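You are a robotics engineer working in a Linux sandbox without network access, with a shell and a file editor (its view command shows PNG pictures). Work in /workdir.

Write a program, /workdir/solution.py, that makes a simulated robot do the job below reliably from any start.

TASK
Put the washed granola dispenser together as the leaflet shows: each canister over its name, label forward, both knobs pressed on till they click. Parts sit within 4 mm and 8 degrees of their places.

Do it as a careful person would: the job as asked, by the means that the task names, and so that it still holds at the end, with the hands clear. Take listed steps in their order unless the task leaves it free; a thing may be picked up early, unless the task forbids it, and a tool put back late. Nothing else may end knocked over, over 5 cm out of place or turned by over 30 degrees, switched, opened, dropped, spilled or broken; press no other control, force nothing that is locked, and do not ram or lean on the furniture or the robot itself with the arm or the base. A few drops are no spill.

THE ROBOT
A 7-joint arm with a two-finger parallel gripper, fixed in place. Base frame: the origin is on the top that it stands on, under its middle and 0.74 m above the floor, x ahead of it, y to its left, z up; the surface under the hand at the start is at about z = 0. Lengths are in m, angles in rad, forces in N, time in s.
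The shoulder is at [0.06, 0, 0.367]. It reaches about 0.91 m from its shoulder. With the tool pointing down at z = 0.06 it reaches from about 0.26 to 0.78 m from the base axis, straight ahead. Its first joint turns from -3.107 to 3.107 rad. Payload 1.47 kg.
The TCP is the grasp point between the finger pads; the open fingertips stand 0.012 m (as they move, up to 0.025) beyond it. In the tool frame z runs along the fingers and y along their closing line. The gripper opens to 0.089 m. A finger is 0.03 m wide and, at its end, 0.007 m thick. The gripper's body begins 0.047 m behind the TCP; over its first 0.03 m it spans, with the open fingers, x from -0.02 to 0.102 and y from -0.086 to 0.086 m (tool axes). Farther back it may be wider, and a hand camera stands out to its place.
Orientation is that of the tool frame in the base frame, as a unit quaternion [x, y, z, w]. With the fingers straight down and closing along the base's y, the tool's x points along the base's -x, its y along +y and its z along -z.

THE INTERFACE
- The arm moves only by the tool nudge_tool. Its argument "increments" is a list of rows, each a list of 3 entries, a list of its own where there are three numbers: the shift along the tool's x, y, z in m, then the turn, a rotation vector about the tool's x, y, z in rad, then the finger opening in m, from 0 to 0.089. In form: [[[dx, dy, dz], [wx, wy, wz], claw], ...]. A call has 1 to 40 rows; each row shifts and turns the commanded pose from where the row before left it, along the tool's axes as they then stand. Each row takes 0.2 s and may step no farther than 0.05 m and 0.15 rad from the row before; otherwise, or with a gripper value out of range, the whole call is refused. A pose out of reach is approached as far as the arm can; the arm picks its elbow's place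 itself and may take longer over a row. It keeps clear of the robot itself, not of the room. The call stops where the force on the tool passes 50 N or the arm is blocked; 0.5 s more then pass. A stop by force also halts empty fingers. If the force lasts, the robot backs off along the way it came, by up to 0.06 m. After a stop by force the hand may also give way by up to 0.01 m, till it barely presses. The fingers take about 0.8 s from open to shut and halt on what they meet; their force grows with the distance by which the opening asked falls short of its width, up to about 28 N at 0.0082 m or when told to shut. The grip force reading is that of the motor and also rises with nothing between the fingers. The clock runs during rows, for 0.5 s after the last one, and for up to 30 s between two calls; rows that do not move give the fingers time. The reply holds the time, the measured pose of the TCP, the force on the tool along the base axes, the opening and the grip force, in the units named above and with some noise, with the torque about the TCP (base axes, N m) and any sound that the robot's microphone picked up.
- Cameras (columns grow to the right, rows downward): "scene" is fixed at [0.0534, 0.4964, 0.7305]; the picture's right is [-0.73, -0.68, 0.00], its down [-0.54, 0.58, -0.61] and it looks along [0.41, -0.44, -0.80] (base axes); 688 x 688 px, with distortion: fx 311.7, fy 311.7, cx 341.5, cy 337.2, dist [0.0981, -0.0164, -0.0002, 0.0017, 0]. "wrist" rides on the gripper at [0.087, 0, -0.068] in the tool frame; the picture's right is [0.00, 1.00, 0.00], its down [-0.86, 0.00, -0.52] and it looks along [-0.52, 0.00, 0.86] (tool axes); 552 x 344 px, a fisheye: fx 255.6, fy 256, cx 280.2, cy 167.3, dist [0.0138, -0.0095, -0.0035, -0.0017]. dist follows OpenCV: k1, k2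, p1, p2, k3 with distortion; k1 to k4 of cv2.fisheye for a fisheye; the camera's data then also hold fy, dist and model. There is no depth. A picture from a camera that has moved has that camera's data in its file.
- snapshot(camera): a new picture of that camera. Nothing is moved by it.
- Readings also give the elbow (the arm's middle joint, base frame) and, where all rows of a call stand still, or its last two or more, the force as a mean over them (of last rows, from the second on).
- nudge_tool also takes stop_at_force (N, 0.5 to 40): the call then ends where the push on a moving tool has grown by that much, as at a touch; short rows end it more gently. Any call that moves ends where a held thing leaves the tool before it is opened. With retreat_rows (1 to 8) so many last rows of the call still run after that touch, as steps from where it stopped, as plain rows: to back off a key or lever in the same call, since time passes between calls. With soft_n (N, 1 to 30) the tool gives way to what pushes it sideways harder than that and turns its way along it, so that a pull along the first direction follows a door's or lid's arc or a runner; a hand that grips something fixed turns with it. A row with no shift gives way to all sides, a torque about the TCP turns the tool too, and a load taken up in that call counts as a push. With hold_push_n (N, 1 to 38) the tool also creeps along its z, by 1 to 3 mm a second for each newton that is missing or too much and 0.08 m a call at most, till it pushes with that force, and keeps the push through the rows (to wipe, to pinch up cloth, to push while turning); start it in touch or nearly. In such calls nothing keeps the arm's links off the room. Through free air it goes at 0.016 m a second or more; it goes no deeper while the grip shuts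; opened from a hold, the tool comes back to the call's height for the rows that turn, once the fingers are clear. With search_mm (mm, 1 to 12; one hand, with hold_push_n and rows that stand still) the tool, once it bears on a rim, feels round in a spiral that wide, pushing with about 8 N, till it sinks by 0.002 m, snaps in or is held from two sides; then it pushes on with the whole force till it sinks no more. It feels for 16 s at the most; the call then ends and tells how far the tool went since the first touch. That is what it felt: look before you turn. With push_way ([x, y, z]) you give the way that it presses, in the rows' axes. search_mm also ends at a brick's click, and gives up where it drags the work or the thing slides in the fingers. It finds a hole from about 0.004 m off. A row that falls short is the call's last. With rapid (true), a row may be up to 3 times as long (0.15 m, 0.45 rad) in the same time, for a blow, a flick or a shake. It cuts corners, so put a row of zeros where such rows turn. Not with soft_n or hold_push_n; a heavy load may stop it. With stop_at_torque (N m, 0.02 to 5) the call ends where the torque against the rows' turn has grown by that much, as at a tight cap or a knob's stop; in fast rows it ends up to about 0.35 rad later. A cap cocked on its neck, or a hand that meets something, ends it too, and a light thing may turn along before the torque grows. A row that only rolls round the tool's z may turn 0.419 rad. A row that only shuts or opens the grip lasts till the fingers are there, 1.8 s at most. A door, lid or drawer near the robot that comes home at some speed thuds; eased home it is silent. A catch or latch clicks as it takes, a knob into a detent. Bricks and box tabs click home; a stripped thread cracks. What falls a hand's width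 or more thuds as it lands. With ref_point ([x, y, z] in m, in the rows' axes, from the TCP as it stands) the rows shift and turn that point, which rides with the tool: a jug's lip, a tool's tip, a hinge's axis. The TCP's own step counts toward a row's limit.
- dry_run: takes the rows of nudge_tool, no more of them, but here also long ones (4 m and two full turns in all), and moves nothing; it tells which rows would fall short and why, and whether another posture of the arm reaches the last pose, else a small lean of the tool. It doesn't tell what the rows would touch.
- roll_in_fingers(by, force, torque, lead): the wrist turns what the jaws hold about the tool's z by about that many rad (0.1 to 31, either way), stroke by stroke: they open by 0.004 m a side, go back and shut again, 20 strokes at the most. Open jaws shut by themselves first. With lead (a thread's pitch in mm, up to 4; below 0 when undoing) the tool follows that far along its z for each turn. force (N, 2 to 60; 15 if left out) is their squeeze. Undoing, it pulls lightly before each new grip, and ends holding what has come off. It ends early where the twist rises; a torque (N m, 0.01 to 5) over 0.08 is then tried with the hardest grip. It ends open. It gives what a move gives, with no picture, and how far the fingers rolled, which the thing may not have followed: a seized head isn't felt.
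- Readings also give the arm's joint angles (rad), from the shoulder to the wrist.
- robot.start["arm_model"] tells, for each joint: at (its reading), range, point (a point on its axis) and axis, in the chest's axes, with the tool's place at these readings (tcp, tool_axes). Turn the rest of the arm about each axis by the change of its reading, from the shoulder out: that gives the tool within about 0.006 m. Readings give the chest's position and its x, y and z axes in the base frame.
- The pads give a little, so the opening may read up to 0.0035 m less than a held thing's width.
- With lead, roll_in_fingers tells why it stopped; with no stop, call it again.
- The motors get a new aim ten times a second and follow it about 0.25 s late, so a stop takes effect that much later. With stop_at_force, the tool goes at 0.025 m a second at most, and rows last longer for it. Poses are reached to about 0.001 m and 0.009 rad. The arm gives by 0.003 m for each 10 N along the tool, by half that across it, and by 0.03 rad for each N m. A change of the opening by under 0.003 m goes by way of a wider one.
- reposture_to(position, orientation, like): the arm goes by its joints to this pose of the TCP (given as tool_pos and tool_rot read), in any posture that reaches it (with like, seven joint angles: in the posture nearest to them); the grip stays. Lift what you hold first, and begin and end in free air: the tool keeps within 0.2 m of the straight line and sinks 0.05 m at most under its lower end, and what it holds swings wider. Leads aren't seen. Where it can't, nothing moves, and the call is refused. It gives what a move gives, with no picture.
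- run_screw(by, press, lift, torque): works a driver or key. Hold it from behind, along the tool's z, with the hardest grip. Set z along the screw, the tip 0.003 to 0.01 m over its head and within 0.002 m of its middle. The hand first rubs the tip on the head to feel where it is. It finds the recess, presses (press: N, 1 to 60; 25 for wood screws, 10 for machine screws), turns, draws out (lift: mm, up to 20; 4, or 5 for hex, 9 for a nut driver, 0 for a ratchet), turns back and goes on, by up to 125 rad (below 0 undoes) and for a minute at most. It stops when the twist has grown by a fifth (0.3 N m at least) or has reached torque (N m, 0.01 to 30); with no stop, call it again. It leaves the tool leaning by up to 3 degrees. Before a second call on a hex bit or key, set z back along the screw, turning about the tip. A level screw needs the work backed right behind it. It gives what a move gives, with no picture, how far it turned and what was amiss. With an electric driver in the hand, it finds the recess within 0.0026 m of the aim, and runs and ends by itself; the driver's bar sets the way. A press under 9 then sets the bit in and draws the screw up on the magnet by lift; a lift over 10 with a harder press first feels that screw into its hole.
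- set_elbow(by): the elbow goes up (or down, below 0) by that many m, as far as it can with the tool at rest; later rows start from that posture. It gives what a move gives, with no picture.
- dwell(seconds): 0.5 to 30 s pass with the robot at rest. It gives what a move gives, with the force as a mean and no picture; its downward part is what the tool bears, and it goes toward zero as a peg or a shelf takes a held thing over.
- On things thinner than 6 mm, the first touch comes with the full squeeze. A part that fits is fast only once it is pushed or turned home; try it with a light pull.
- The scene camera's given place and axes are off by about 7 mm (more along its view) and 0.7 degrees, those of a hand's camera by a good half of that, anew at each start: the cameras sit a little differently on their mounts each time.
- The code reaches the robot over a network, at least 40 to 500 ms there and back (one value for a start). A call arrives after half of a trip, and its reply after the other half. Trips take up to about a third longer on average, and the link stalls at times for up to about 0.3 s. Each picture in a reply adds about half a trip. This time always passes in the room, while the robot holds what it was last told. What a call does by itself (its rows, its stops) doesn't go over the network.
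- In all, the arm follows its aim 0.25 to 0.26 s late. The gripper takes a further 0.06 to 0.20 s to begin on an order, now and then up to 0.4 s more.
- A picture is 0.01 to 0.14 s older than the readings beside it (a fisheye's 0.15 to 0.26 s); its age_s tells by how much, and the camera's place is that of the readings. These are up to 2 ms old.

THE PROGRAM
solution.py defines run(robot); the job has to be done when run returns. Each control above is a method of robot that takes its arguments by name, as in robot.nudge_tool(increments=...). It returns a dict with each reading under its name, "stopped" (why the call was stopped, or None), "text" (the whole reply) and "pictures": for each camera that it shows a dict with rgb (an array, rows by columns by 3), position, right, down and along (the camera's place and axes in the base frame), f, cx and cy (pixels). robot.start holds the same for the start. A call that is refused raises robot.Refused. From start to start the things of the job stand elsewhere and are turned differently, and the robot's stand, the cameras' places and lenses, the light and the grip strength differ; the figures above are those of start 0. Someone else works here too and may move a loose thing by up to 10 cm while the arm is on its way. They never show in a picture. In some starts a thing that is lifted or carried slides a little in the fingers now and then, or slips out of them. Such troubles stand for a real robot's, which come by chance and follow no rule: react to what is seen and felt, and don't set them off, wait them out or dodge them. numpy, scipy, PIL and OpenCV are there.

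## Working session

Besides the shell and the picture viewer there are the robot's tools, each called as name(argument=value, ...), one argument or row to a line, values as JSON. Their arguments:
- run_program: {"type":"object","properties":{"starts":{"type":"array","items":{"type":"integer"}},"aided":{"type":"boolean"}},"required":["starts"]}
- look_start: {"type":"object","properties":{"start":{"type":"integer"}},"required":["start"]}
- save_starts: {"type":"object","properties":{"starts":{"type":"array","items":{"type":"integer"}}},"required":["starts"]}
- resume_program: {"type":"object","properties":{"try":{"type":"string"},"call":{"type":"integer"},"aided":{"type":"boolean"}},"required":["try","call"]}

Start 0 reads:
t: 0.0
tool_pos: [0.4584, 0.064, 0.289]
tool_rot: [0.0, 1.0, 0.0, 0.0]
force: [0.5, -0.7, 0.6]
ft_torque: [-0.02, -0.03, -0.03]
opening: 0.089
grasp_force: 0.1
joint angles: [1.52, -0.593, -1.22, 2.307, -0.616, 1.143, -2.492]
elbow: [0.1022, -0.1492, 0.6164]
chest position: [0.0001, 0.0001, 0.367]
chest axes: [[1.0, 0.0004, 0.0], [-0.0004, 1.0, 0.0], [0.0, 0.0, 1.0]]
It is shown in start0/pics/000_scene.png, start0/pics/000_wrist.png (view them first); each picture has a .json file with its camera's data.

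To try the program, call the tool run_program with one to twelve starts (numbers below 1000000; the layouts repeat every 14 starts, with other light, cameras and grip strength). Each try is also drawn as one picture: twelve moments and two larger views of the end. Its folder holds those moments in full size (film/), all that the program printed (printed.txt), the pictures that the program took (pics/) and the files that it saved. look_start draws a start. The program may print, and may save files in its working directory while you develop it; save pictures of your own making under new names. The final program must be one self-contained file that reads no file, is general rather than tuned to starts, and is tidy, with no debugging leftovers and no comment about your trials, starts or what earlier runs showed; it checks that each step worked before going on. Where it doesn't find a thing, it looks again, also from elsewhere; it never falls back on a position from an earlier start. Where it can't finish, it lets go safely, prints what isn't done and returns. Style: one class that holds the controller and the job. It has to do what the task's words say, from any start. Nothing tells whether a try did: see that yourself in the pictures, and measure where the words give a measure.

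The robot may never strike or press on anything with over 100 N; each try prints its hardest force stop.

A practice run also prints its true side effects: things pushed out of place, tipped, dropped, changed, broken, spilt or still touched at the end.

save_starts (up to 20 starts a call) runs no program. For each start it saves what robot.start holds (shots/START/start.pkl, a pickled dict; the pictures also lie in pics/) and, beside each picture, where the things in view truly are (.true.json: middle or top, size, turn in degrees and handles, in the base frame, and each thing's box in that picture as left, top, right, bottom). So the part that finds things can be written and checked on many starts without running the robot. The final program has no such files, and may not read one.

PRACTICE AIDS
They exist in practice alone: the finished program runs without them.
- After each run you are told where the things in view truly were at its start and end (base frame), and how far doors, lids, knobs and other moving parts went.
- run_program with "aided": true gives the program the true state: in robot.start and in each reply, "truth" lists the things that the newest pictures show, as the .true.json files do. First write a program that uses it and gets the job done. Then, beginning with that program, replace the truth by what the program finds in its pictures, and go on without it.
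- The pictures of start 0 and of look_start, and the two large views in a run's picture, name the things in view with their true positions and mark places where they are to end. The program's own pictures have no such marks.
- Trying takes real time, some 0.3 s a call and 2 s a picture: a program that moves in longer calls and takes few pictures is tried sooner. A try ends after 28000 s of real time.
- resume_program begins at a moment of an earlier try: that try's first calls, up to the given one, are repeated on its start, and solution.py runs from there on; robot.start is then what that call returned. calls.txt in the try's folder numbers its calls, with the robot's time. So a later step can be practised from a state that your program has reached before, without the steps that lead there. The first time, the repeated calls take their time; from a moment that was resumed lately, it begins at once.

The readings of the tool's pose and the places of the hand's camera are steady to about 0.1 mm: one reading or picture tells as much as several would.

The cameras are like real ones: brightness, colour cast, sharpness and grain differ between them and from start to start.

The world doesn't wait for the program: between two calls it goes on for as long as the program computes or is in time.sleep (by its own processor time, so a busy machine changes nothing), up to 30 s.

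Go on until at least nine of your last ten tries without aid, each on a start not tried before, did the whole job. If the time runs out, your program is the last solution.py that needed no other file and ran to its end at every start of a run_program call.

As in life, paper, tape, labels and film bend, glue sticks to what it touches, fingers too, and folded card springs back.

```bash
cd /workdir; ls -laR . | head -50; cat start0/pics/*.json; nproc; python3 -V
```

```text
.:
total 16
drwxr-xr-x  4 agent agent 4096 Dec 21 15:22 .
drwxr-xr-x 22 root  root  4096 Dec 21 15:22 ..
drwxr-xr-x  2 agent agent 4096 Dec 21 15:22 pics
drwxr-xr-x  3 agent agent 4096 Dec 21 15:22 start0

./pics:
total 8
drwxr-xr-x 2 agent agent 4096 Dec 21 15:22 .
drwxr-xr-x 4 agent agent 4096 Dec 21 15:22 ..

./start0:
total 12
drwxr-xr-x 3 agent agent 4096 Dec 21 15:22 .
drwxr-xr-x 4 agent agent 4096 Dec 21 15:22 ..
drwxr-xr-x 2 agent agent 4096 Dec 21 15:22 pics

./start0/pics:
total 808
drwxr-xr-x 2 agent agent   4096 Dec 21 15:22 .
drwxr-xr-x 3 agent agent   4096 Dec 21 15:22 ..
-rw-r--r-- 1 agent agent    277 Jan  1  1970 000_scene.json
-rw-r--r-- 1 agent agent 565442 Jan  1  1970 000_scene.png
-rw-r--r-- 1 agent agent    274 Jan  1  1970 000_wrist.json
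-rw-r--r-- 1 agent agent 238925 Jan  1  1970 000_wrist.png
{"position": [0.0534, 0.4964, 0.7305], "right": [-0.7335, -0.6797, 0.0], "down": [-0.541, 0.5838, -0.6054], "along": [0.4115, -0.4441, -0.7959], "f": 311.7, "cx": 341.5, "cy": 337.2, "fy": 311.7, "dist": [0.0981, -0.0164, -0.0002, 0.0017, 0], "model": "radial", "age_s": 0.062}{"position": [0.3724, 0.0639, 0.357], "right": [0.0006, 1.0, -0.0003], "down": [0.8556, -0.0004, 0.5176], "along": [0.5176, -0.0005, -0.8556], "f": 255.6, "cx": 280.2, "cy": 167.3, "fy": 256.0, "dist": [0.0138, -0.0095, -0.0035, -0.0017], "model": "fisheye", "age_s": 0.171}2
Python 3.13.15
```

View /workdir/start0/pics/000_scene.png

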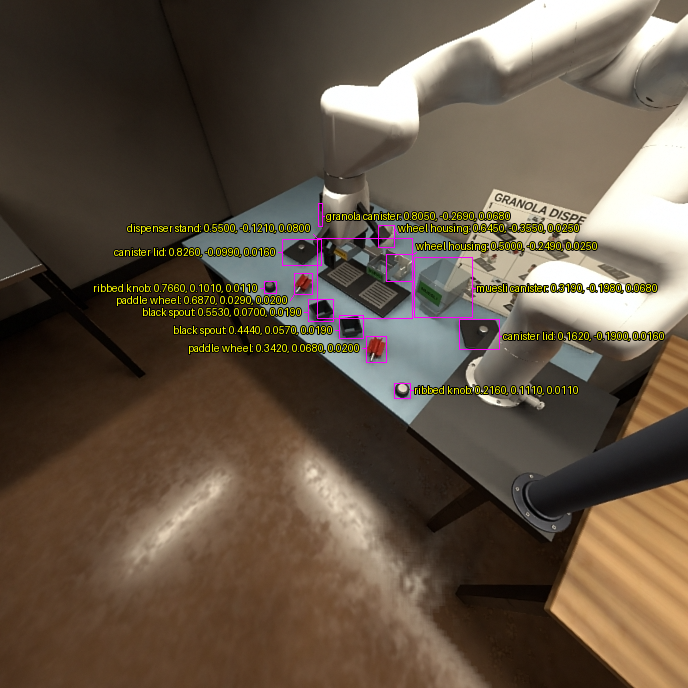

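View /workdir/start0/pics/000_wrist.png

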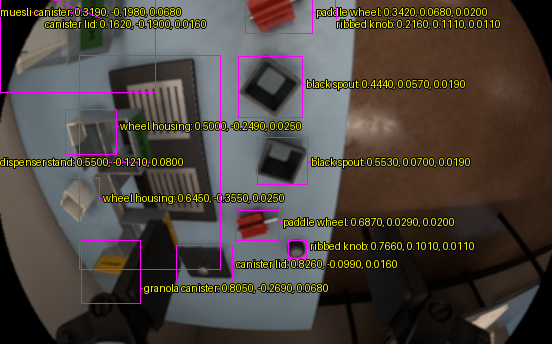

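save_starts(
  starts=[0,1,2,3,4,5,6,7,8,9,10,11,12,13],
)

```text
shots/0: start.pkl, pics/000_scene.true.json, pics/000_wrist.true.json
shots/1: start.pkl, pics/000_scene.true.json, pics/000_wrist.true.json
shots/2: start.pkl, pics/000_scene.true.json, pics/000_wrist.true.json
shots/3: start.pkl, pics/000_scene.true.json, pics/000_wrist.true.json
shots/4: start.pkl, pics/000_scene.true.json, pics/000_wrist.true.json
shots/5: start.pkl, pics/000_scene.true.json, pics/000_wrist.true.json
shots/6: start.pkl, pics/000_scene.true.json, pics/000_wrist.true.json
shots/7: start.pkl, pics/000_scene.true.json, pics/000_wrist.true.json
shots/8: start.pkl, pics/000_scene.true.json, pics/000_wrist.true.json
shots/9: start.pkl, pics/000_scene.true.json, pics/000_wrist.true.json
shots/10: start.pkl, pics/000_scene.true.json, pics/000_wrist.true.json
shots/11: start.pkl, pics/000_scene.true.json, pics/000_wrist.true.json
shots/12: start.pkl, pics/000_scene.true.json, pics/000_wrist.true.json
shots/13: start.pkl, pics/000_scene.true.json, pics/000_wrist.true.json
```

look_start(
  start=1,
)

```text
t: 0.0
tool_pos: [0.1965, -0.3487, 0.2724]
tool_rot: [0.0, 1.0, 0.0, 0.0]
force: [-0.3, 0.0, -0.2]
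ft_torque: [0.0, 0.03, 0.02]
opening: 0.0889
grasp_force: 0.0
joint angles: [-1.288, -0.251, 0.087, 2.468, 0.028, 0.923, 1.922]
elbow: [0.0568, 0.0192, 0.6613]
chest position: [0.0001, -0.0, 0.367]
chest axes: [[1.0, 0.0, 0.0], [0.0, 1.0, 0.0], [0.0, 0.0, 1.0]]
pictures: runs/002_start1/pics/000_scene.png, runs/002_start1/pics/000_wrist.png
```

```bash
cd /workdir; ls -R shots/0 runs; cat shots/0/pics/000_scene.true.json; echo; python3 -c "
import pickle
d=pickle.load(open('shots/0/start.pkl','rb'))
for k,v in d.items():
    if k=='pictures':
        for c,p in v.items(): print(c,{a:(b if a!='rgb' else b.shape) for a,b in p.items()})
    else: print(k,v)
"; pip list 2>/dev/null
```

```text
runs:
002_start1

runs/002_start1:
pics

runs/002_start1/pics:
000_scene.json
000_scene.png
000_wrist.json
000_wrist.png

shots/0:
pics
start.pkl

shots/0/pics:
000_scene.json
000_scene.png
000_scene.true.json
000_wrist.json
000_wrist.png
000_wrist.true.json
{"time_s": 0.0, "things": [{"name": "black spout", "centre": [0.553, 0.07, 0.019], "size": [0.058, 0.058, 0.038], "yaw": -20.0, "tilt": 0, "foot_top_z": [0.0, 0.038], "box": [308, 299, 333, 321]}, {"name": "wheel housing", "centre": [0.645, -0.355, 0.025], "size": [0.058, 0.058, 0.05], "yaw": -48.0, "tilt": 0, "foot_top_z": [0.0, 0.05], "box": [378, 225, 394, 247]}, {"name": "paddle wheel", "centre": [0.687, 0.029, 0.02], "size": [0.044, 0.039, 0.079], "yaw": -159.0, "tilt": 90, "foot_top_z": [0.0, 0.039], "box": [294, 273, 312, 294]}, {"name": "granola canister", "centre": [0.805, -0.269, 0.068], "size": [0.104, 0.104, 0.135], "yaw": -82.0, "tilt": 0, "foot_top_z": [0.0, 0.135], "box": [318, 203, 322, 226]}, {"name": "canister lid", "centre": [0.826, -0.099, 0.016], "size": [0.104, 0.104, 0.031], "yaw": -86.0, "tilt": 0, "foot_top_z":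 [0.0, 0.031], "box": [282, 239, 321, 265]}, {"name": "black spout", "centre": [0.444, 0.057, 0.019], "size": [0.058, 0.058, 0.038], "yaw": -126.0, "tilt": 0, "foot_top_z": [0.0, 0.038], "box": [339, 315, 363, 338]}, {"name": "wheel housing", "centre": [0.5, -0.249, 0.025], "size": [0.058, 0.058, 0.05], "yaw": -91.0, "tilt": 0, "foot_top_z": [0.0, 0.05], "box": [386, 254, 412, 281]}, {"name": "paddle wheel", "centre": [0.342, 0.068, 0.02], "size": [0.044, 0.039, 0.079], "yaw": -157.0, "tilt": 90, "foot_top_z": [0.0, 0.039], "box": [366, 336, 386, 362]}, {"name": "muesli canister", "centre": [0.319, -0.198, 0.068], "size": [0.104, 0.104, 0.135], "yaw": 172.0, "tilt": 0, "foot_top_z": [0.0, 0.135], "box": [414, 257, 472, 317]}, {"name": "canister lid", "centre": [0.162, -0.19, 0.016], "size": [0.104, 0.104, 0.031], "yaw": 41.0, "tilt": 0, "foot_top_z": [0.0, 0.031], "box": [459, 319, 499, 349]}, {"name": "ribbed knob", "centre": [0.766, 0.101, 0.011], "size": [0.036, 0.036, 0.021], "yaw": 111.0, "tilt": 0, "foot_top_z": [0.0, 0.021], "box": [264, 281, 276, 293]}, {"name": "ribbed knob", "centre": [0.216, 0.111, 0.011], "size": [0.036, 0.036, 0.021], "yaw": -124.0, "tilt": 0, "foot_top_z": [0.0, 0.021], "box": [394, 383, 410, 398]}, {"name": "dispenser stand", "centre": [0.55, -0.121, 0.08], "size": [0.29, 0.147, 0.159], "yaw": -180.0, "tilt": 0, "foot_top_z": [0.0, 0.159], "box": [317, 238, 412, 318]}]}
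stopped None
text t: 0.0
tool_pos: [0.4584, 0.064, 0.289]
tool_rot: [0.0, 1.0, 0.0, 0.0]
force: [0.5, -0.7, 0.6]
ft_torque: [-0.02, -0.03, -0.03]
opening: 0.089
grasp_force: 0.1
joint angles: [1.52, -0.593, -1.22, 2.307, -0.616, 1.143, -2.492]
elbow: [0.1022, -0.1492, 0.6164]
chest position: [0.0001, 0.0001, 0.367]
chest axes: [[1.0, 0.0004, 0.0], [-0.0004, 1.0, 0.0], [0.0, 0.0, 1.0]]
t 0.0
tool_pos [0.4584, 0.064, 0.289]
tool_rot [0.0, 1.0, 0.0, 0.0]
force [0.5, -0.7, 0.6]
ft_torque [-0.02, -0.03, -0.03]
opening 0.089
grasp_force 0.1
joint angles [1.52, -0.593, -1.22, 2.307, -0.616, 1.143, -2.492]
elbow [0.1022, -0.1492, 0.6164]
chest position [0.0001, 0.0001, 0.367]
chest axes [[1.0, 0.0004, 0.0], [-0.0004, 1.0, 0.0], [0.0, 0.0, 1.0]]
scene {'position': array([0.0534, 0.4964, 0.7305]), 'right': array([-0.7335, -0.6797,  0.    ]), 'down': array([-0.541 ,  0.5838, -0.6054]), 'along': array([ 0.4115, -0.4441, -0.7959]), 'f': 311.7, 'cx': 341.5, 'cy': 337.2, 'fy': 311.7, 'dist': array([ 0.0981, -0.0164, -0.0002,  0.0017,  0.    ]), 'model': 'radial', 'age_s': 0.062, 'rgb': (688, 688, 3)}
wrist {'position': array([0.3724, 0.0639, 0.357 ]), 'right': array([ 6.e-04,  1.e+00, -3.e-04]), 'down': array([ 8.556e-01, -4.000e-04,  5.176e-01]), 'along': array([ 5.176e-01, -5.000e-04, -8.556e-01]), 'f': 255.6, 'cx': 280.2, 'cy': 167.3, 'fy': 256.0, 'dist': array([ 0.0138, -0.0095, -0.0035, -0.0017]), 'model': 'fisheye', 'age_s': 0.171, 'rgb': (344, 552, 3)}
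arm_model {'at': [1.52088, -0.59359, -1.22051, 2.3068, -0.6154, 1.14389, -2.49163], 'range': [[-3.05433, 3.05433], [-2.02458, 2.05949], [-3.05433, 3.05433], [-0.05236, 3.15905], [-3.05433, 3.05433], [-1.65806, 3.10669], [-3.05433, 3.05433]], 'point': [[0.06, 0.0, 0.0], [0.06, 0.0, 0.0], [0.0518, -0.1637, 0.2429], [0.1018, -0.1512, 0.253], [0.3979, 0.0177, 0.1688], [0.3979, 0.0177, 0.1688], [0.4584, 0.0637, 0.0717]], 'axis': [[0.0, 0.0, 1.0], [-0.9988, 0.05, 0.0], [-0.028, -0.5586, 0.8289], [-0.3039, 0.7948, 0.5253], [0.7246, 0.5508, -0.4142], [-0.6052, 0.7961, -0.0001], [0.0, -0.0002, -1.0]], 'slides': [False, False, False, False, False, False, False], 'tcp': [0.4584, 0.0637, -0.0781], 'tool_axes': [[-1.0, -0.0002, 0.0], [-0.0002, 1.0, -0.0002], [0.0, -0.0002, -1.0]]}
```

View /workdir/runs/002_start1/pics/000_scene.png

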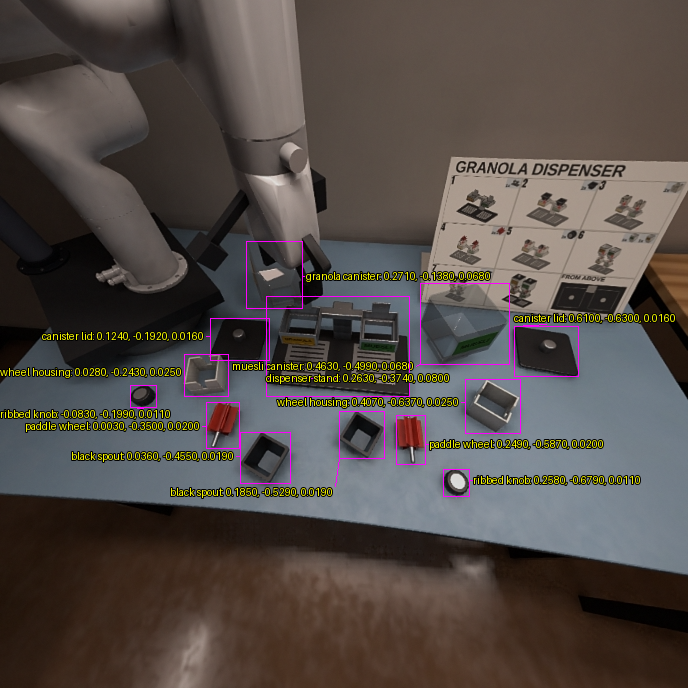

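View /workdir/runs/002_start1/pics/000_wrist.png

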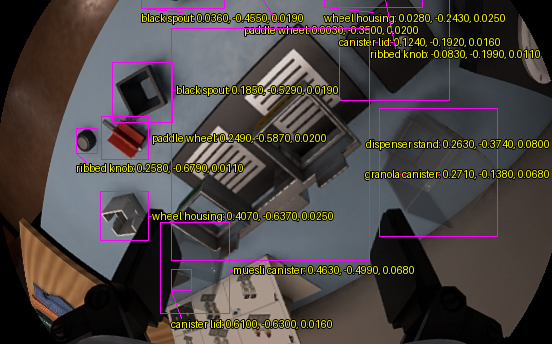

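```bash
cd /workdir; mkdir -p v; python3 -c "
from PIL import Image
import pickle
for g,ids in enumerate([range(0,4),range(4,8),range(8,12),range(12,14)]):
    W=Image.new('RGB',(1376,1376))
    for k,i in enumerate(ids):
        d=pickle.load(open(f'shots/{i}/start.pkl','rb'))
        W.paste(Image.fromarray(d['scene']['rgb'] if 'scene' in d else d['pictures']['scene']['rgb']),(688*(k%2),688*(k//2)))
    W.save(f'v/sc{g}.png')
"
python3 -c "
import json,pickle,numpy as np
for i in range(14):
    d=pickle.load(open(f'shots/{i}/start.pkl','rb'))
    print('=====',i,d['tool_pos'],d['pictures']['scene']['position'],d['pictures']['scene']['f'],d['pictures']['wrist']['f'], d['pictures']['scene']['rgb'].shape,d['pictures']['wrist']['rgb'].shape)
    T={}
    for c in ['scene','wrist']:
        for t in json.load(open(f'shots/{i}/pics/000_{c}.true.json'))['things']:
            T[(t['name'],tuple(t['centre']))]=t
    st=[t for t in T.values() if t['name']=='dispenser stand'][0]
    a=np.radians(st['yaw']);R=np.array([[np.cos(a),np.sin(a)],[-np.sin(a),np.cos(a)]])
    for k in sorted(T):
        t=T[k]; print('  %-17s'%t['name'],t['centre'],'r=%.2f'%np.hypot(*t['centre'][:2]),t['yaw'],t['tilt'],'rel',np.round(R@(np.array(t['centre'][:2])-st['centre'][:2]),3),(t['yaw']-st['yaw']+180)%360-180)
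" > v/truth.txt; head -60 v/truth.txt; grep -E '=====|stand' v/truth.txt
```

```text
===== 0 [0.4584, 0.064, 0.289] [0.0534 0.4964 0.7305] 311.7 255.6 (688, 688, 3) (344, 552, 3)
  black spout       [0.444, 0.057, 0.019] r=0.45 -126.0 0 rel [ 0.106 -0.178] 54.0
  black spout       [0.553, 0.07, 0.019] r=0.56 -20.0 0 rel [-0.003 -0.191] 160.0
  canister lid      [0.162, -0.19, 0.016] r=0.25 41.0 0 rel [0.388 0.069] -139.0
  canister lid      [0.826, -0.099, 0.016] r=0.83 -86.0 0 rel [-0.276 -0.022] 94.0
  dispenser stand   [0.55, -0.121, 0.08] r=0.56 -180.0 0 rel [0. 0.] 0.0
  granola canister  [0.805, -0.269, 0.068] r=0.85 -82.0 0 rel [-0.255  0.148] 98.0
  muesli canister   [0.319, -0.198, 0.068] r=0.38 172.0 0 rel [0.231 0.077] -8.0
  paddle wheel      [0.342, 0.068, 0.02] r=0.35 -157.0 90 rel [ 0.208 -0.189] 23.0
  paddle wheel      [0.687, 0.029, 0.02] r=0.69 -159.0 90 rel [-0.137 -0.15 ] 21.0
  ribbed knob       [0.216, 0.111, 0.011] r=0.24 -124.0 0 rel [ 0.334 -0.232] 56.0
  ribbed knob       [0.766, 0.101, 0.011] r=0.77 111.0 0 rel [-0.216 -0.222] -69.0
  wheel housing     [0.5, -0.249, 0.025] r=0.56 -91.0 0 rel [0.05  0.128] 89.0
  wheel housing     [0.645, -0.355, 0.025] r=0.74 -48.0 0 rel [-0.095  0.234] 132.0
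===== 1 [0.1965, -0.3487, 0.2724] [ 0.0531 -0.6462  0.5704] 303.8 255.6 (688, 688, 3) (344, 552, 3)
  black spout       [0.036, -0.455, 0.019] r=0.46 -157.0 0 rel [-0.103 -0.218] -112.0
  black spout       [0.185, -0.529, 0.019] r=0.56 108.0 0 rel [ 0.054 -0.165] 153.0
  canister lid      [0.124, -0.192, 0.016] r=0.23 -43.0 0 rel [-0.227  0.03 ] 2.0
  canister lid      [0.61, -0.63, 0.016] r=0.88 -142.0 0 rel [0.426 0.064] -97.0
  dispenser stand   [0.263, -0.374, 0.08] r=0.46 -45.0 0 rel [0. 0.] 0.0
  granola canister  [0.271, -0.138, 0.068] r=0.30 -113.0 0 rel [-0.161  0.173] -68.0
  muesli canister   [0.463, -0.499, 0.068] r=0.68 -21.0 0 rel [0.23  0.053] 24.0
  paddle wheel      [0.003, -0.35, 0.02] r=0.35 -45.0 90 rel [-0.201 -0.167] 0.0
  paddle wheel      [0.249, -0.587, 0.02] r=0.64 -41.0 90 rel [ 0.141 -0.161] 4.0
  ribbed knob       [-0.083, -0.199, 0.011] r=0.22 113.0 0 rel [-0.368 -0.121] 158.0
  ribbed knob       [0.258, -0.679, 0.011] r=0.73 178.0 0 rel [ 0.212 -0.219] -137.0
  wheel housing     [0.028, -0.243, 0.025] r=0.24 -32.0 0 rel [-0.259 -0.074] 13.0
  wheel housing     [0.407, -0.637, 0.025] r=0.76 13.0 0 rel [ 0.288 -0.084] 58.0
===== 2 [0.2164, -0.4332, 0.3778] [0.3989 0.494  0.7317] 308.5 255.6 (688, 688, 3) (344, 552, 3)
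===== 0 [0.4584, 0.064, 0.289] [0.0534 0.4964 0.7305] 311.7 255.6 (688, 688, 3) (344, 552, 3)
  dispenser stand   [0.55, -0.121, 0.08] r=0.56 -180.0 0 rel [0. 0.] 0.0
===== 1 [0.1965, -0.3487, 0.2724] [ 0.0531 -0.6462  0.5704] 303.8 255.6 (688, 688, 3) (344, 552, 3)
  dispenser stand   [0.263, -0.374, 0.08] r=0.46 -45.0 0 rel [0. 0.] 0.0
===== 2 [0.2164, -0.4332, 0.3778] [0.3989 0.494  0.7317] 308.5 255.6 (688, 688, 3) (344, 552, 3)Traceback (most recent call last):
  File "<string>", line 10, in <module>
    st=[t for t in T.values() if t['name']=='dispenser stand'][0]
       ~~~~~~~~~~~~~~~~~~~~~~~~~~~~~~~~~~~~~~~~~~~~~~~~~~~~~~~^^^
IndexError: list index out of range
```

View /workdir/v/sc0.png

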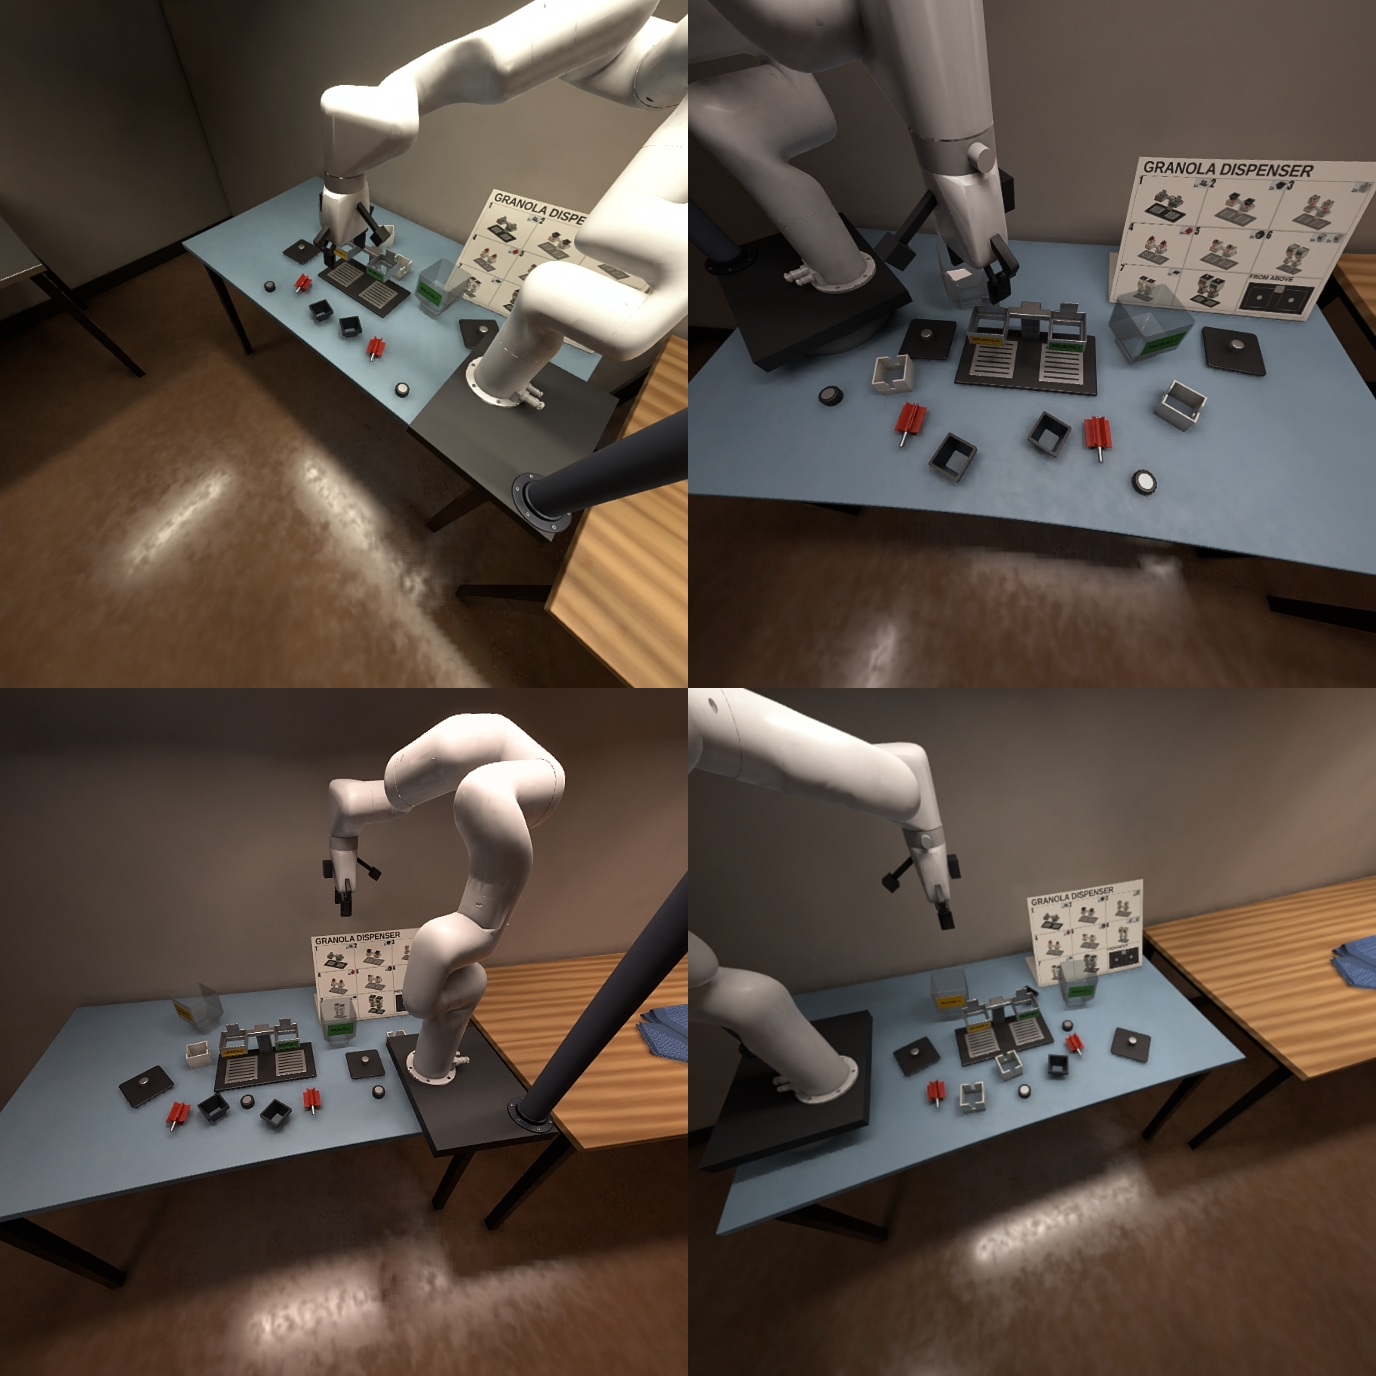

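```bash
cd /workdir; 
python3 -c "
import json,pickle,numpy as np
for i in range(14):
    d=pickle.load(open(f'shots/{i}/start.pkl','rb'))
    print('=====',i,d['tool_pos'],d['pictures']['scene']['position'],d['pictures']['scene']['f'],d['pictures']['wrist']['f'], d['pictures']['scene']['rgb'].shape,d['pictures']['wrist']['rgb'].shape)
    T={}
    for c in ['scene','wrist']:
        for t in json.load(open(f'shots/{i}/pics/000_{c}.true.json'))['things']:
            T[(t['name'],tuple(t['centre']))]=t
    st=[t for t in T.values() if t['name']=='dispenser stand']
    st=st[0] if st else dict(yaw=0,centre=[0,0,0])
    a=np.radians(st['yaw']);R=np.array([[np.cos(a),np.sin(a)],[-np.sin(a),np.cos(a)]])
    for k in sorted(T):
        t=T[k]; print('  %-17s'%t['name'][:17],t['centre'],'r=%.2f'%np.hypot(*t['centre'][:2]),t.get('yaw'),t.get('tilt'),'rel',np.round(R@(np.array(t['centre'][:2])-st['centre'][:2]),3),(t.get('yaw',0)-st['yaw']+180)%360-180)
" > v/truth.txt; sed -n 29,200p v/truth.txt
```

```text
===== 2 [0.2164, -0.4332, 0.3778] [0.3989 0.494  0.7317] 308.5 255.6 (688, 688, 3) (344, 552, 3)
  black spout       [0.475, 0.02, 0.019] r=0.48 137.0 0 rel [0.475 0.02 ] 137.0
  black spout       [0.631, -0.03, 0.019] r=0.63 -57.0 0 rel [ 0.631 -0.03 ] -57.0
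  canister lid      [0.203, -0.121, 0.016] r=0.24 -91.0 0 rel [ 0.203 -0.121] -91.0
  canister lid      [0.825, -0.157, 0.016] r=0.84 -145.0 0 rel [ 0.825 -0.157] -145.0
  granola canister  [0.704, -0.4, 0.068] r=0.81 134.0 0 rel [ 0.704 -0.4  ] 134.0
  leaflet           [0.103, -0.425, 0.133] r=0.44 -180.0 0 rel [ 0.103 -0.425] -180.0
  muesli canister   [0.264, -0.251, 0.068] r=0.36 180.0 0 rel [ 0.264 -0.251] -180.0
  paddle wheel      [0.38, -0.004, 0.02] r=0.38 179.0 90 rel [ 0.38  -0.004] 179.0
  paddle wheel      [0.72, -0.026, 0.02] r=0.72 172.0 90 rel [ 0.72  -0.026] 172.0
  ribbed knob       [0.191, -0.009, 0.011] r=0.19 -131.0 0 rel [ 0.191 -0.009] -131.0
  ribbed knob       [0.551, -0.045, 0.011] r=0.55 90.0 0 rel [ 0.551 -0.045] 90.0
  wheel housing     [0.081, -0.176, 0.025] r=0.19 5.0 0 rel [ 0.081 -0.176] 5.0
  wheel housing     [0.696, -0.233, 0.025] r=0.73 -82.0 0 rel [ 0.696 -0.233] -82.0
===== 3 [0.4127, 0.2098, 0.3563] [ 0.4017 -0.4949  0.7309] 288.9 255.6 (688, 688, 3) (344, 552, 3)
  black spout       [0.616, -0.097, 0.019] r=0.62 -113.0 0 rel [ 0.116 -0.168] -113.0
  black spout       [0.622, 0.204, 0.019] r=0.65 119.0 0 rel [0.122 0.133] 119.0
  canister lid      [0.237, 0.08, 0.016] r=0.25 18.0 0 rel [-0.263  0.009] 18.0
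  canister lid      [0.861, -0.084, 0.016] r=0.87 140.0 0 rel [ 0.361 -0.155] 140.0
  dispenser stand   [0.5, 0.071, 0.08] r=0.51 0.0 0 rel [0. 0.] 0.0
  granola canister  [0.375, 0.235, 0.068] r=0.44 -7.0 0 rel [-0.125  0.164] -7.0
  muesli canister   [0.779, 0.152, 0.068] r=0.79 -10.0 0 rel [0.279 0.081] -10.0
  paddle wheel      [0.279, -0.074, 0.02] r=0.29 0.0 90 rel [-0.221 -0.145] 0.0
  paddle wheel      [0.695, -0.045, 0.02] r=0.70 -1.0 90 rel [ 0.195 -0.116] -1.0
  ribbed knob       [0.503, -0.136, 0.011] r=0.52 -93.0 0 rel [ 0.003 -0.207] -93.0
  ribbed knob       [0.707, 0.043, 0.011] r=0.71 165.0 0 rel [ 0.207 -0.028] 165.0
  wheel housing     [0.369, -0.118, 0.025] r=0.39 -10.0 0 rel [-0.131 -0.189] -10.0
  wheel housing     [0.483, -0.055, 0.025] r=0.49 7.0 0 rel [-0.017 -0.126] 7.0
===== 4 [0.4592, 0.0571, 0.2895] [ 0.2213 -0.4952  0.7305] 285.2 255.6 (688, 688, 3) (344, 552, 3)
  black spout       [0.494, -0.277, 0.019] r=0.57 1.0 0 rel [ 0.094 -0.148] 1.0
  black spout       [0.789, -0.229, 0.019] r=0.82 -116.0 0 rel [ 0.389 -0.1  ] -116.0
  canister lid      [0.064, -0.251, 0.016] r=0.26 27.0 0 rel [-0.336 -0.122] 27.0
  canister lid      [0.86, -0.097, 0.016] r=0.87 12.0 0 rel [0.46  0.032] 12.0
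  dispenser stand   [0.4, -0.129, 0.08] r=0.42 0.0 0 rel [0. 0.] 0.0
  granola canister  [0.321, 0.022, 0.068] r=0.32 -91.0 0 rel [-0.079  0.151] -91.0
  leaflet           [0.816, 0.163, 0.133] r=0.83 -1.0 0 rel [0.416 0.292] -1.0
  muesli canister   [0.648, -0.044, 0.068] r=0.65 138.0 0 rel [0.248 0.085] 138.0
  paddle wheel      [0.316, -0.289, 0.02] r=0.43 -3.0 90 rel [-0.084 -0.16 ] -3.0
  paddle wheel      [0.649, -0.277, 0.02] r=0.71 11.0 90 rel [ 0.249 -0.148] 11.0
  ribbed knob       [0.248, -0.285, 0.011] r=0.38 141.0 0 rel [-0.152 -0.156] 141.0
  ribbed knob       [0.416, -0.274, 0.011] r=0.50 138.0 0 rel [ 0.016 -0.145] 138.0
  wheel housing     [0.187, -0.136, 0.025] r=0.23 12.0 0 rel [-0.213 -0.007] 12.0
  wheel housing     [0.504, 0.042, 0.025] r=0.51 -35.0 0 rel [0.104 0.171] -35.0
===== 5 [0.4576, -0.0718, 0.3088] [0.2212 0.6429 0.7331] 315.5 255.6 (688, 688, 3) (344, 552, 3)
  black spout       [0.177, -0.128, 0.019] r=0.22 71.0 0 rel [ 0.223 -0.043] -109.0
  black spout       [0.481, 0.018, 0.019] r=0.48 -75.0 0 rel [-0.081 -0.189] 105.0
  canister lid      [0.031, -0.231, 0.016] r=0.23 -23.0 0 rel [0.369 0.06 ] 157.0
  canister lid      [0.77, -0.122, 0.016] r=0.78 157.0 0 rel [-0.37  -0.049] -23.0
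  dispenser stand   [0.4, -0.171, 0.08] r=0.44 -180.0 0 rel [0. 0.] 0.0
  granola canister  [0.62, -0.33, 0.068] r=0.70 -159.0 0 rel [-0.22   0.159] 21.0
  muesli canister   [0.414, -0.326, 0.068] r=0.53 -8.0 0 rel [-0.014  0.155] 172.0
  paddle wheel      [0.238, 0.022, 0.02] r=0.24 -146.0 90 rel [ 0.162 -0.193] 34.0
  paddle wheel      [0.563, 0.06, 0.02] r=0.57 175.0 90 rel [-0.163 -0.231] -5.0
  ribbed knob       [0.164, -0.015, 0.011] r=0.16 -177.0 0 rel [ 0.236 -0.156] 3.0
  ribbed knob       [0.388, 0.054, 0.011] r=0.39 133.0 0 rel [ 0.012 -0.225] -47.0
  wheel housing     [0.181, -0.259, 0.025] r=0.32 69.0 0 rel [0.219 0.088] -111.0
  wheel housing     [0.617, -0.073, 0.025] r=0.62 76.0 0 rel [-0.217 -0.098] -104.0
===== 6 [0.4626, 0.0021, 0.3003] [0.3995 0.4964 0.7297] 282.3 255.6 (688, 688, 3) (344, 552, 3)
  black spout       [0.454, 0.081, 0.019] r=0.46 147.0 0 rel [-0.072 -0.185] 102.0
  black spout       [0.567, 0.154, 0.019] r=0.59 -64.0 0 rel [ 0.059 -0.214] -109.0
  canister lid      [0.199, -0.077, 0.016] r=0.21 68.0 0 rel [-0.364 -0.117] 23.0
  canister lid      [0.72, 0.421, 0.016] r=0.83 -25.0 0 rel [ 0.356 -0.133] -70.0
  dispenser stand   [0.374, 0.263, 0.08] r=0.46 45.0 0 rel [0. 0.] 0.0
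  granola canister  [0.174, 0.393, 0.068] r=0.43 -63.0 0 rel [-0.049  0.233] -108.0
  muesli canister   [0.507, 0.489, 0.068] r=0.70 36.0 0 rel [0.254 0.066] -9.0
  paddle wheel      [0.38, 0.0, 0.02] r=0.38 27.0 90 rel [-0.182 -0.19 ] -18.0
  paddle wheel      [0.651, 0.289, 0.02] r=0.71 26.0 90 rel [ 0.214 -0.177] -19.0
  ribbed knob       [0.32, -0.133, 0.011] r=0.35 -169.0 0 rel [-0.318 -0.242] 146.0
  ribbed knob       [0.567, 0.595, 0.011] r=0.82 121.0 0 rel [0.371 0.098] 76.0
  wheel housing     [0.142, 0.244, 0.025] r=0.28 149.0 0 rel [-0.177  0.151] 104.0
  wheel housing     [0.577, 0.4, 0.025] r=0.70 -131.0 0 rel [ 0.24  -0.047] -176.0
===== 7 [0.2661, -0.3754, 0.3725] [0.4002 0.4929 0.733 ] 235.3 255.6 (688, 688, 3) (344, 552, 3)
  black spout       [0.192, 0.032, 0.019] r=0.19 -121.0 0 rel [ 0.308 -0.203] 59.0
  black spout       [0.501, 0.013, 0.019] r=0.50 -115.0 0 rel [-0.001 -0.184] 65.0
  canister lid      [0.077, -0.24, 0.016] r=0.25 32.0 0 rel [0.423 0.069] -148.0
  canister lid      [0.876, -0.113, 0.016] r=0.88 153.0 0 rel [-0.376 -0.058] -27.0
  dispenser stand   [0.5, -0.171, 0.08] r=0.53 -180.0 0 rel [0. 0.] 0.0
  granola canister  [0.79, -0.296, 0.068] r=0.84 -121.0 0 rel [-0.29   0.125] 59.0
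  leaflet           [0.15, -0.437, 0.133] r=0.46 -179.0 0 rel [0.35  0.266] 1.0
  muesli canister   [0.264, -0.249, 0.068] r=0.36 -76.0 0 rel [0.236 0.078] 104.0
  paddle wheel      [0.313, -0.021, 0.02] r=0.31 166.0 90 rel [ 0.187 -0.15 ] -14.0
  paddle wheel      [0.658, -0.01, 0.02] r=0.66 -150.0 90 rel [-0.158 -0.161] 30.0
  ribbed knob       [0.185, -0.067, 0.011] r=0.20 -88.0 0 rel [ 0.315 -0.104] 92.0
  ribbed knob       [0.752, -0.077, 0.011] r=0.76 128.0 0 rel [-0.252 -0.094] -52.0
  wheel housing     [0.572, -0.335, 0.025] r=0.66 49.0 0 rel [-0.072  0.164] -131.0
  wheel housing     [0.724, -0.16, 0.025] r=0.74 -151.0 0 rel [-0.224 -0.011] 29.0
===== 8 [0.3583, -0.2055, 0.2941] [ 0.0545 -0.6455  0.7319] 278.1 255.6 (688, 688, 3) (344, 552, 3)
  black spout       [0.23, -0.192, 0.019] r=0.30 -39.0 0 rel [-0.101 -0.145] 6.0
  black spout       [0.358, -0.337, 0.019] r=0.49 29.0 0 rel [ 0.092 -0.157] 74.0
  canister lid      [0.206, 0.091, 0.016] r=0.23 -106.0 0 rel [-0.318  0.038] -61.0
  canister lid      [0.658, -0.551, 0.016] r=0.86 -74.0 0 rel [ 0.455 -0.096] -29.0
  dispenser stand   [0.404, -0.161, 0.08] r=0.43 -45.0 0 rel [0. 0.] 0.0
  granola canister  [0.526, -0.003, 0.068] r=0.53 -67.0 0 rel [-0.025  0.198] -22.0
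  muesli canister   [0.75, -0.415, 0.068] r=0.86 -9.0 0 rel [0.424 0.065] 36.0
  paddle wheel      [0.1, -0.18, 0.02] r=0.21 -55.0 90 rel [-0.202 -0.228] -10.0
  paddle wheel      [0.394, -0.456, 0.02] r=0.60 -56.0 90 rel [ 0.202 -0.216] -11.0
  ribbed knob       [0.153, -0.226, 0.011] r=0.27 -175.0 0 rel [-0.132 -0.223] -130.0
  ribbed knob       [0.512, -0.517, 0.011] r=0.73 -175.0 0 rel [ 0.328 -0.175] -130.0
  wheel housing     [0.189, -0.059, 0.025] r=0.20 -45.0 0 rel [-0.224 -0.08 ] 0.0
  wheel housing     [0.556, -0.371, 0.025] r=0.67 -6.0 0 rel [ 0.256 -0.041] 39.0
===== 9 [0.4601, 0.0504, 0.3499] [ 0.4007 -0.4928  0.7332] 254.2 255.6 (688, 688, 3) (344, 552, 3)
  black spout       [0.364, 0.313, 0.019] r=0.48 144.0 0 rel [-0.086  0.192] 144.0
  black spout       [0.591, -0.083, 0.019] r=0.60 108.0 0 rel [ 0.141 -0.204] 108.0
  canister lid      [0.181, 0.116, 0.016] r=0.21 82.0 0 rel [-0.269 -0.005] 82.0
  canister lid      [0.878, 0.184, 0.016] r=0.90 131.0 0 rel [0.428 0.063] 131.0
  dispenser stand   [0.45, 0.121, 0.08] r=0.47 0.0 0 rel [0. 0.] 0.0
  granola canister  [0.242, 0.271, 0.068] r=0.36 1.0 0 rel [-0.208  0.15 ] 1.0
  muesli canister   [0.679, 0.185, 0.068] r=0.70 85.0 0 rel [0.229 0.064] 85.0
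  paddle wheel      [0.185, -0.038, 0.02] r=0.19 15.0 90 rel [-0.265 -0.159] 15.0
  paddle wheel      [0.675, -0.002, 0.02] r=0.68 -2.0 90 rel [ 0.225 -0.123] -2.0
  ribbed knob       [0.415, -0.008, 0.011] r=0.42 -150.0 0 rel [-0.035 -0.129] -150.0
  ribbed knob       [0.512, -0.063, 0.011] r=0.52 26.0 0 rel [ 0.062 -0.184] 26.0
  wheel housing     [0.299, -0.012, 0.025] r=0.30 78.0 0 rel [-0.151 -0.133] 78.0
  wheel housing     [0.763, -0.076, 0.025] r=0.77 -142.0 0 rel [ 0.313 -0.197] -142.0
===== 10 [0.3943, 0.1945, 0.3034] [ 0.3999 -0.6446  0.7309] 290.0 255.6 (688, 688, 3) (344, 552, 3)
  black spout       [0.435, -0.156, 0.019] r=0.46 178.0 0 rel [-0.065 -0.227] 178.0
  black spout       [0.556, -0.158, 0.019] r=0.58 -89.0 0 rel [ 0.056 -0.229] -89.0
  canister lid      [0.457, 0.254, 0.016] r=0.52 60.0 0 rel [-0.043  0.183] 60.0
  canister lid      [0.876, -0.003, 0.016] r=0.88 46.0 0 rel [ 0.376 -0.074] 46.0
  dispenser stand   [0.5, 0.071, 0.08] r=0.51 0.0 0 rel [0. 0.] 0.0
  granola canister  [0.249, 0.138, 0.068] r=0.28 30.0 0 rel [-0.251  0.067] 30.0
  muesli canister   [0.735, 0.155, 0.068] r=0.75 0.0 0 rel [0.235 0.084] 0.0
  paddle wheel      [0.262, -0.091, 0.02] r=0.28 -7.0 90 rel [-0.238 -0.162] -7.0
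  paddle wheel      [0.73, -0.102, 0.02] r=0.74 -17.0 90 rel [ 0.23  -0.173] -17.0
  ribbed knob       [0.331, -0.056, 0.011] r=0.34 129.0 0 rel [-0.169 -0.127] 129.0
  ribbed knob       [0.839, -0.155, 0.011] r=0.85 -33.0 0 rel [ 0.339 -0.226] -33.0
  wheel housing     [0.438, -0.06, 0.025] r=0.44 86.0 0 rel [-0.062 -0.131] 86.0
  wheel housing     [0.734, 0.035, 0.025] r=0.73 64.0 0 rel [ 0.234 -0.036] 64.0
===== 11 [0.5078, -0.1654, 0.2805] [ 0.4005 -0.6432  0.7325] 267.0 255.6 (688, 688, 3) (344, 552, 3)
  black spout       [0.465, 0.03, 0.019] r=0.47 -138.0 0 rel [ 0.065 -0.141] -138.0
  black spout       [0.696, 0.022, 0.019] r=0.70 96.0 0 rel [ 0.296 -0.149] 96.0
  canister lid      [0.826, 0.081, 0.016] r=0.83 -76.0 0 rel [ 0.426 -0.09 ] -76.0
  dispenser stand   [0.4, 0.171, 0.08] r=0.44 0.0 0 rel [0. 0.] 0.0
  granola canister  [0.184, 0.365, 0.068] r=0.41 30.0 0 rel [-0.216  0.194] 30.0
  muesli canister   [0.659, 0.153, 0.068] r=0.68 169.0 0 rel [ 0.259 -0.018] 169.0
  paddle wheel      [0.195, -0.021, 0.02] r=0.20 -28.0 90 rel [-0.205 -0.192] -28.0
  paddle wheel      [0.593, -0.027, 0.02] r=0.59 -7.0 90 rel [ 0.193 -0.198] -7.0
  ribbed knob       [0.282, -0.018, 0.011] r=0.28 99.0 0 rel [-0.118 -0.189] 99.0
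  ribbed knob       [0.414, -0.054, 0.011] r=0.42 35.0 0 rel [ 0.014 -0.225] 35.0
  wheel housing     [0.163, 0.077, 0.025] r=0.18 104.0 0 rel [-0.237 -0.094] 104.0
  wheel housing     [0.466, 0.347, 0.025] r=0.58 -2.0 0 rel [0.066 0.176] -2.0
===== 12 [0.4996, -0.1889, 0.2825] [ 0.401  -0.6422  0.5748] 259.1 255.6 (688, 688, 3) (344, 552, 3)
  black spout       [0.349, -0.036, 0.019] r=0.35 27.0 0 rel [ 0.349 -0.036] 27.0
  black spout       [0.474, -0.031, 0.019] r=0.48 -9.0 0 rel [ 0.474 -0.031] -9.0
  canister lid      [0.129, 0.27, 0.016] r=0.30 63.0 0 rel [0.129 0.27 ] 63.0
  canister lid      [0.775, -0.014, 0.016] r=0.78 17.0 0 rel [ 0.775 -0.014] 17.0
  granola canister  [0.304, 0.364, 0.068] r=0.47 -129.0 0 rel [0.304 0.364] -129.0
  muesli canister   [0.642, 0.177, 0.068] r=0.67 158.0 0 rel [0.642 0.177] 158.0
  paddle wheel      [0.224, -0.015, 0.02] r=0.22 -7.0 90 rel [ 0.224 -0.015] -7.0
  paddle wheel      [0.641, 0.0, 0.02] r=0.64 -2.0 90 rel [0.641 0.   ] -2.0
  ribbed knob       [0.163, 0.048, 0.011] r=0.17 93.0 0 rel [0.163 0.048] 93.0
  ribbed knob       [0.466, 0.046, 0.011] r=0.47 130.0 0 rel [0.466 0.046] 130.0
  wheel housing     [0.178, 0.128, 0.025] r=0.22 138.0 0 rel [0.178 0.128] 138.0
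  wheel housing     [0.813, 0.16, 0.025] r=0.83 158.0 0 rel [0.813 0.16 ] 158.0
===== 13 [0.3852, 0.0877, 0.37] [ 0.4017 -0.4944  0.7314] 301.0 255.6 (688, 688, 3) (344, 552, 3)
  black spout       [0.526, -0.074, 0.019] r=0.53 125.0 0 rel [ 0.026 -0.146] 125.0
  black spout       [0.595, -0.169, 0.019] r=0.62 -154.0 0 rel [ 0.095 -0.241] -154.0
  canister lid      [0.226, 0.03, 0.016] r=0.23 27.0 0 rel [-0.274 -0.042] 27.0
  canister lid      [0.865, -0.048, 0.016] r=0.87 169.0 0 rel [ 0.365 -0.12 ] 169.0
  dispenser stand   [0.5, 0.072, 0.08] r=0.51 0.0 0 rel [0. 0.] 0.0
  granola canister  [0.25, 0.187, 0.068] r=0.31 -170.0 0 rel [-0.25   0.115] -170.0
  muesli canister   [0.44, 0.29, 0.068] r=0.53 178.0 0 rel [-0.06   0.218] 178.0
  paddle wheel      [0.267, -0.11, 0.02] r=0.29 -6.0 90 rel [-0.233 -0.182] -6.0
  paddle wheel      [0.738, -0.077, 0.02] r=0.74 -9.0 90 rel [ 0.238 -0.149] -9.0
  ribbed knob       [0.382, -0.168, 0.011] r=0.42 -20.0 0 rel [-0.118 -0.24 ] -20.0
  ribbed knob       [0.615, -0.067, 0.011] r=0.62 -74.0 0 rel [ 0.115 -0.139] -74.0
  wheel housing     [0.367, -0.076, 0.025] r=0.37 -129.0 0 rel [-0.133 -0.148] -129.0
  wheel housing     [0.575, 0.289, 0.025] r=0.64 1.0 0 rel [0.075 0.217] 1.0
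```

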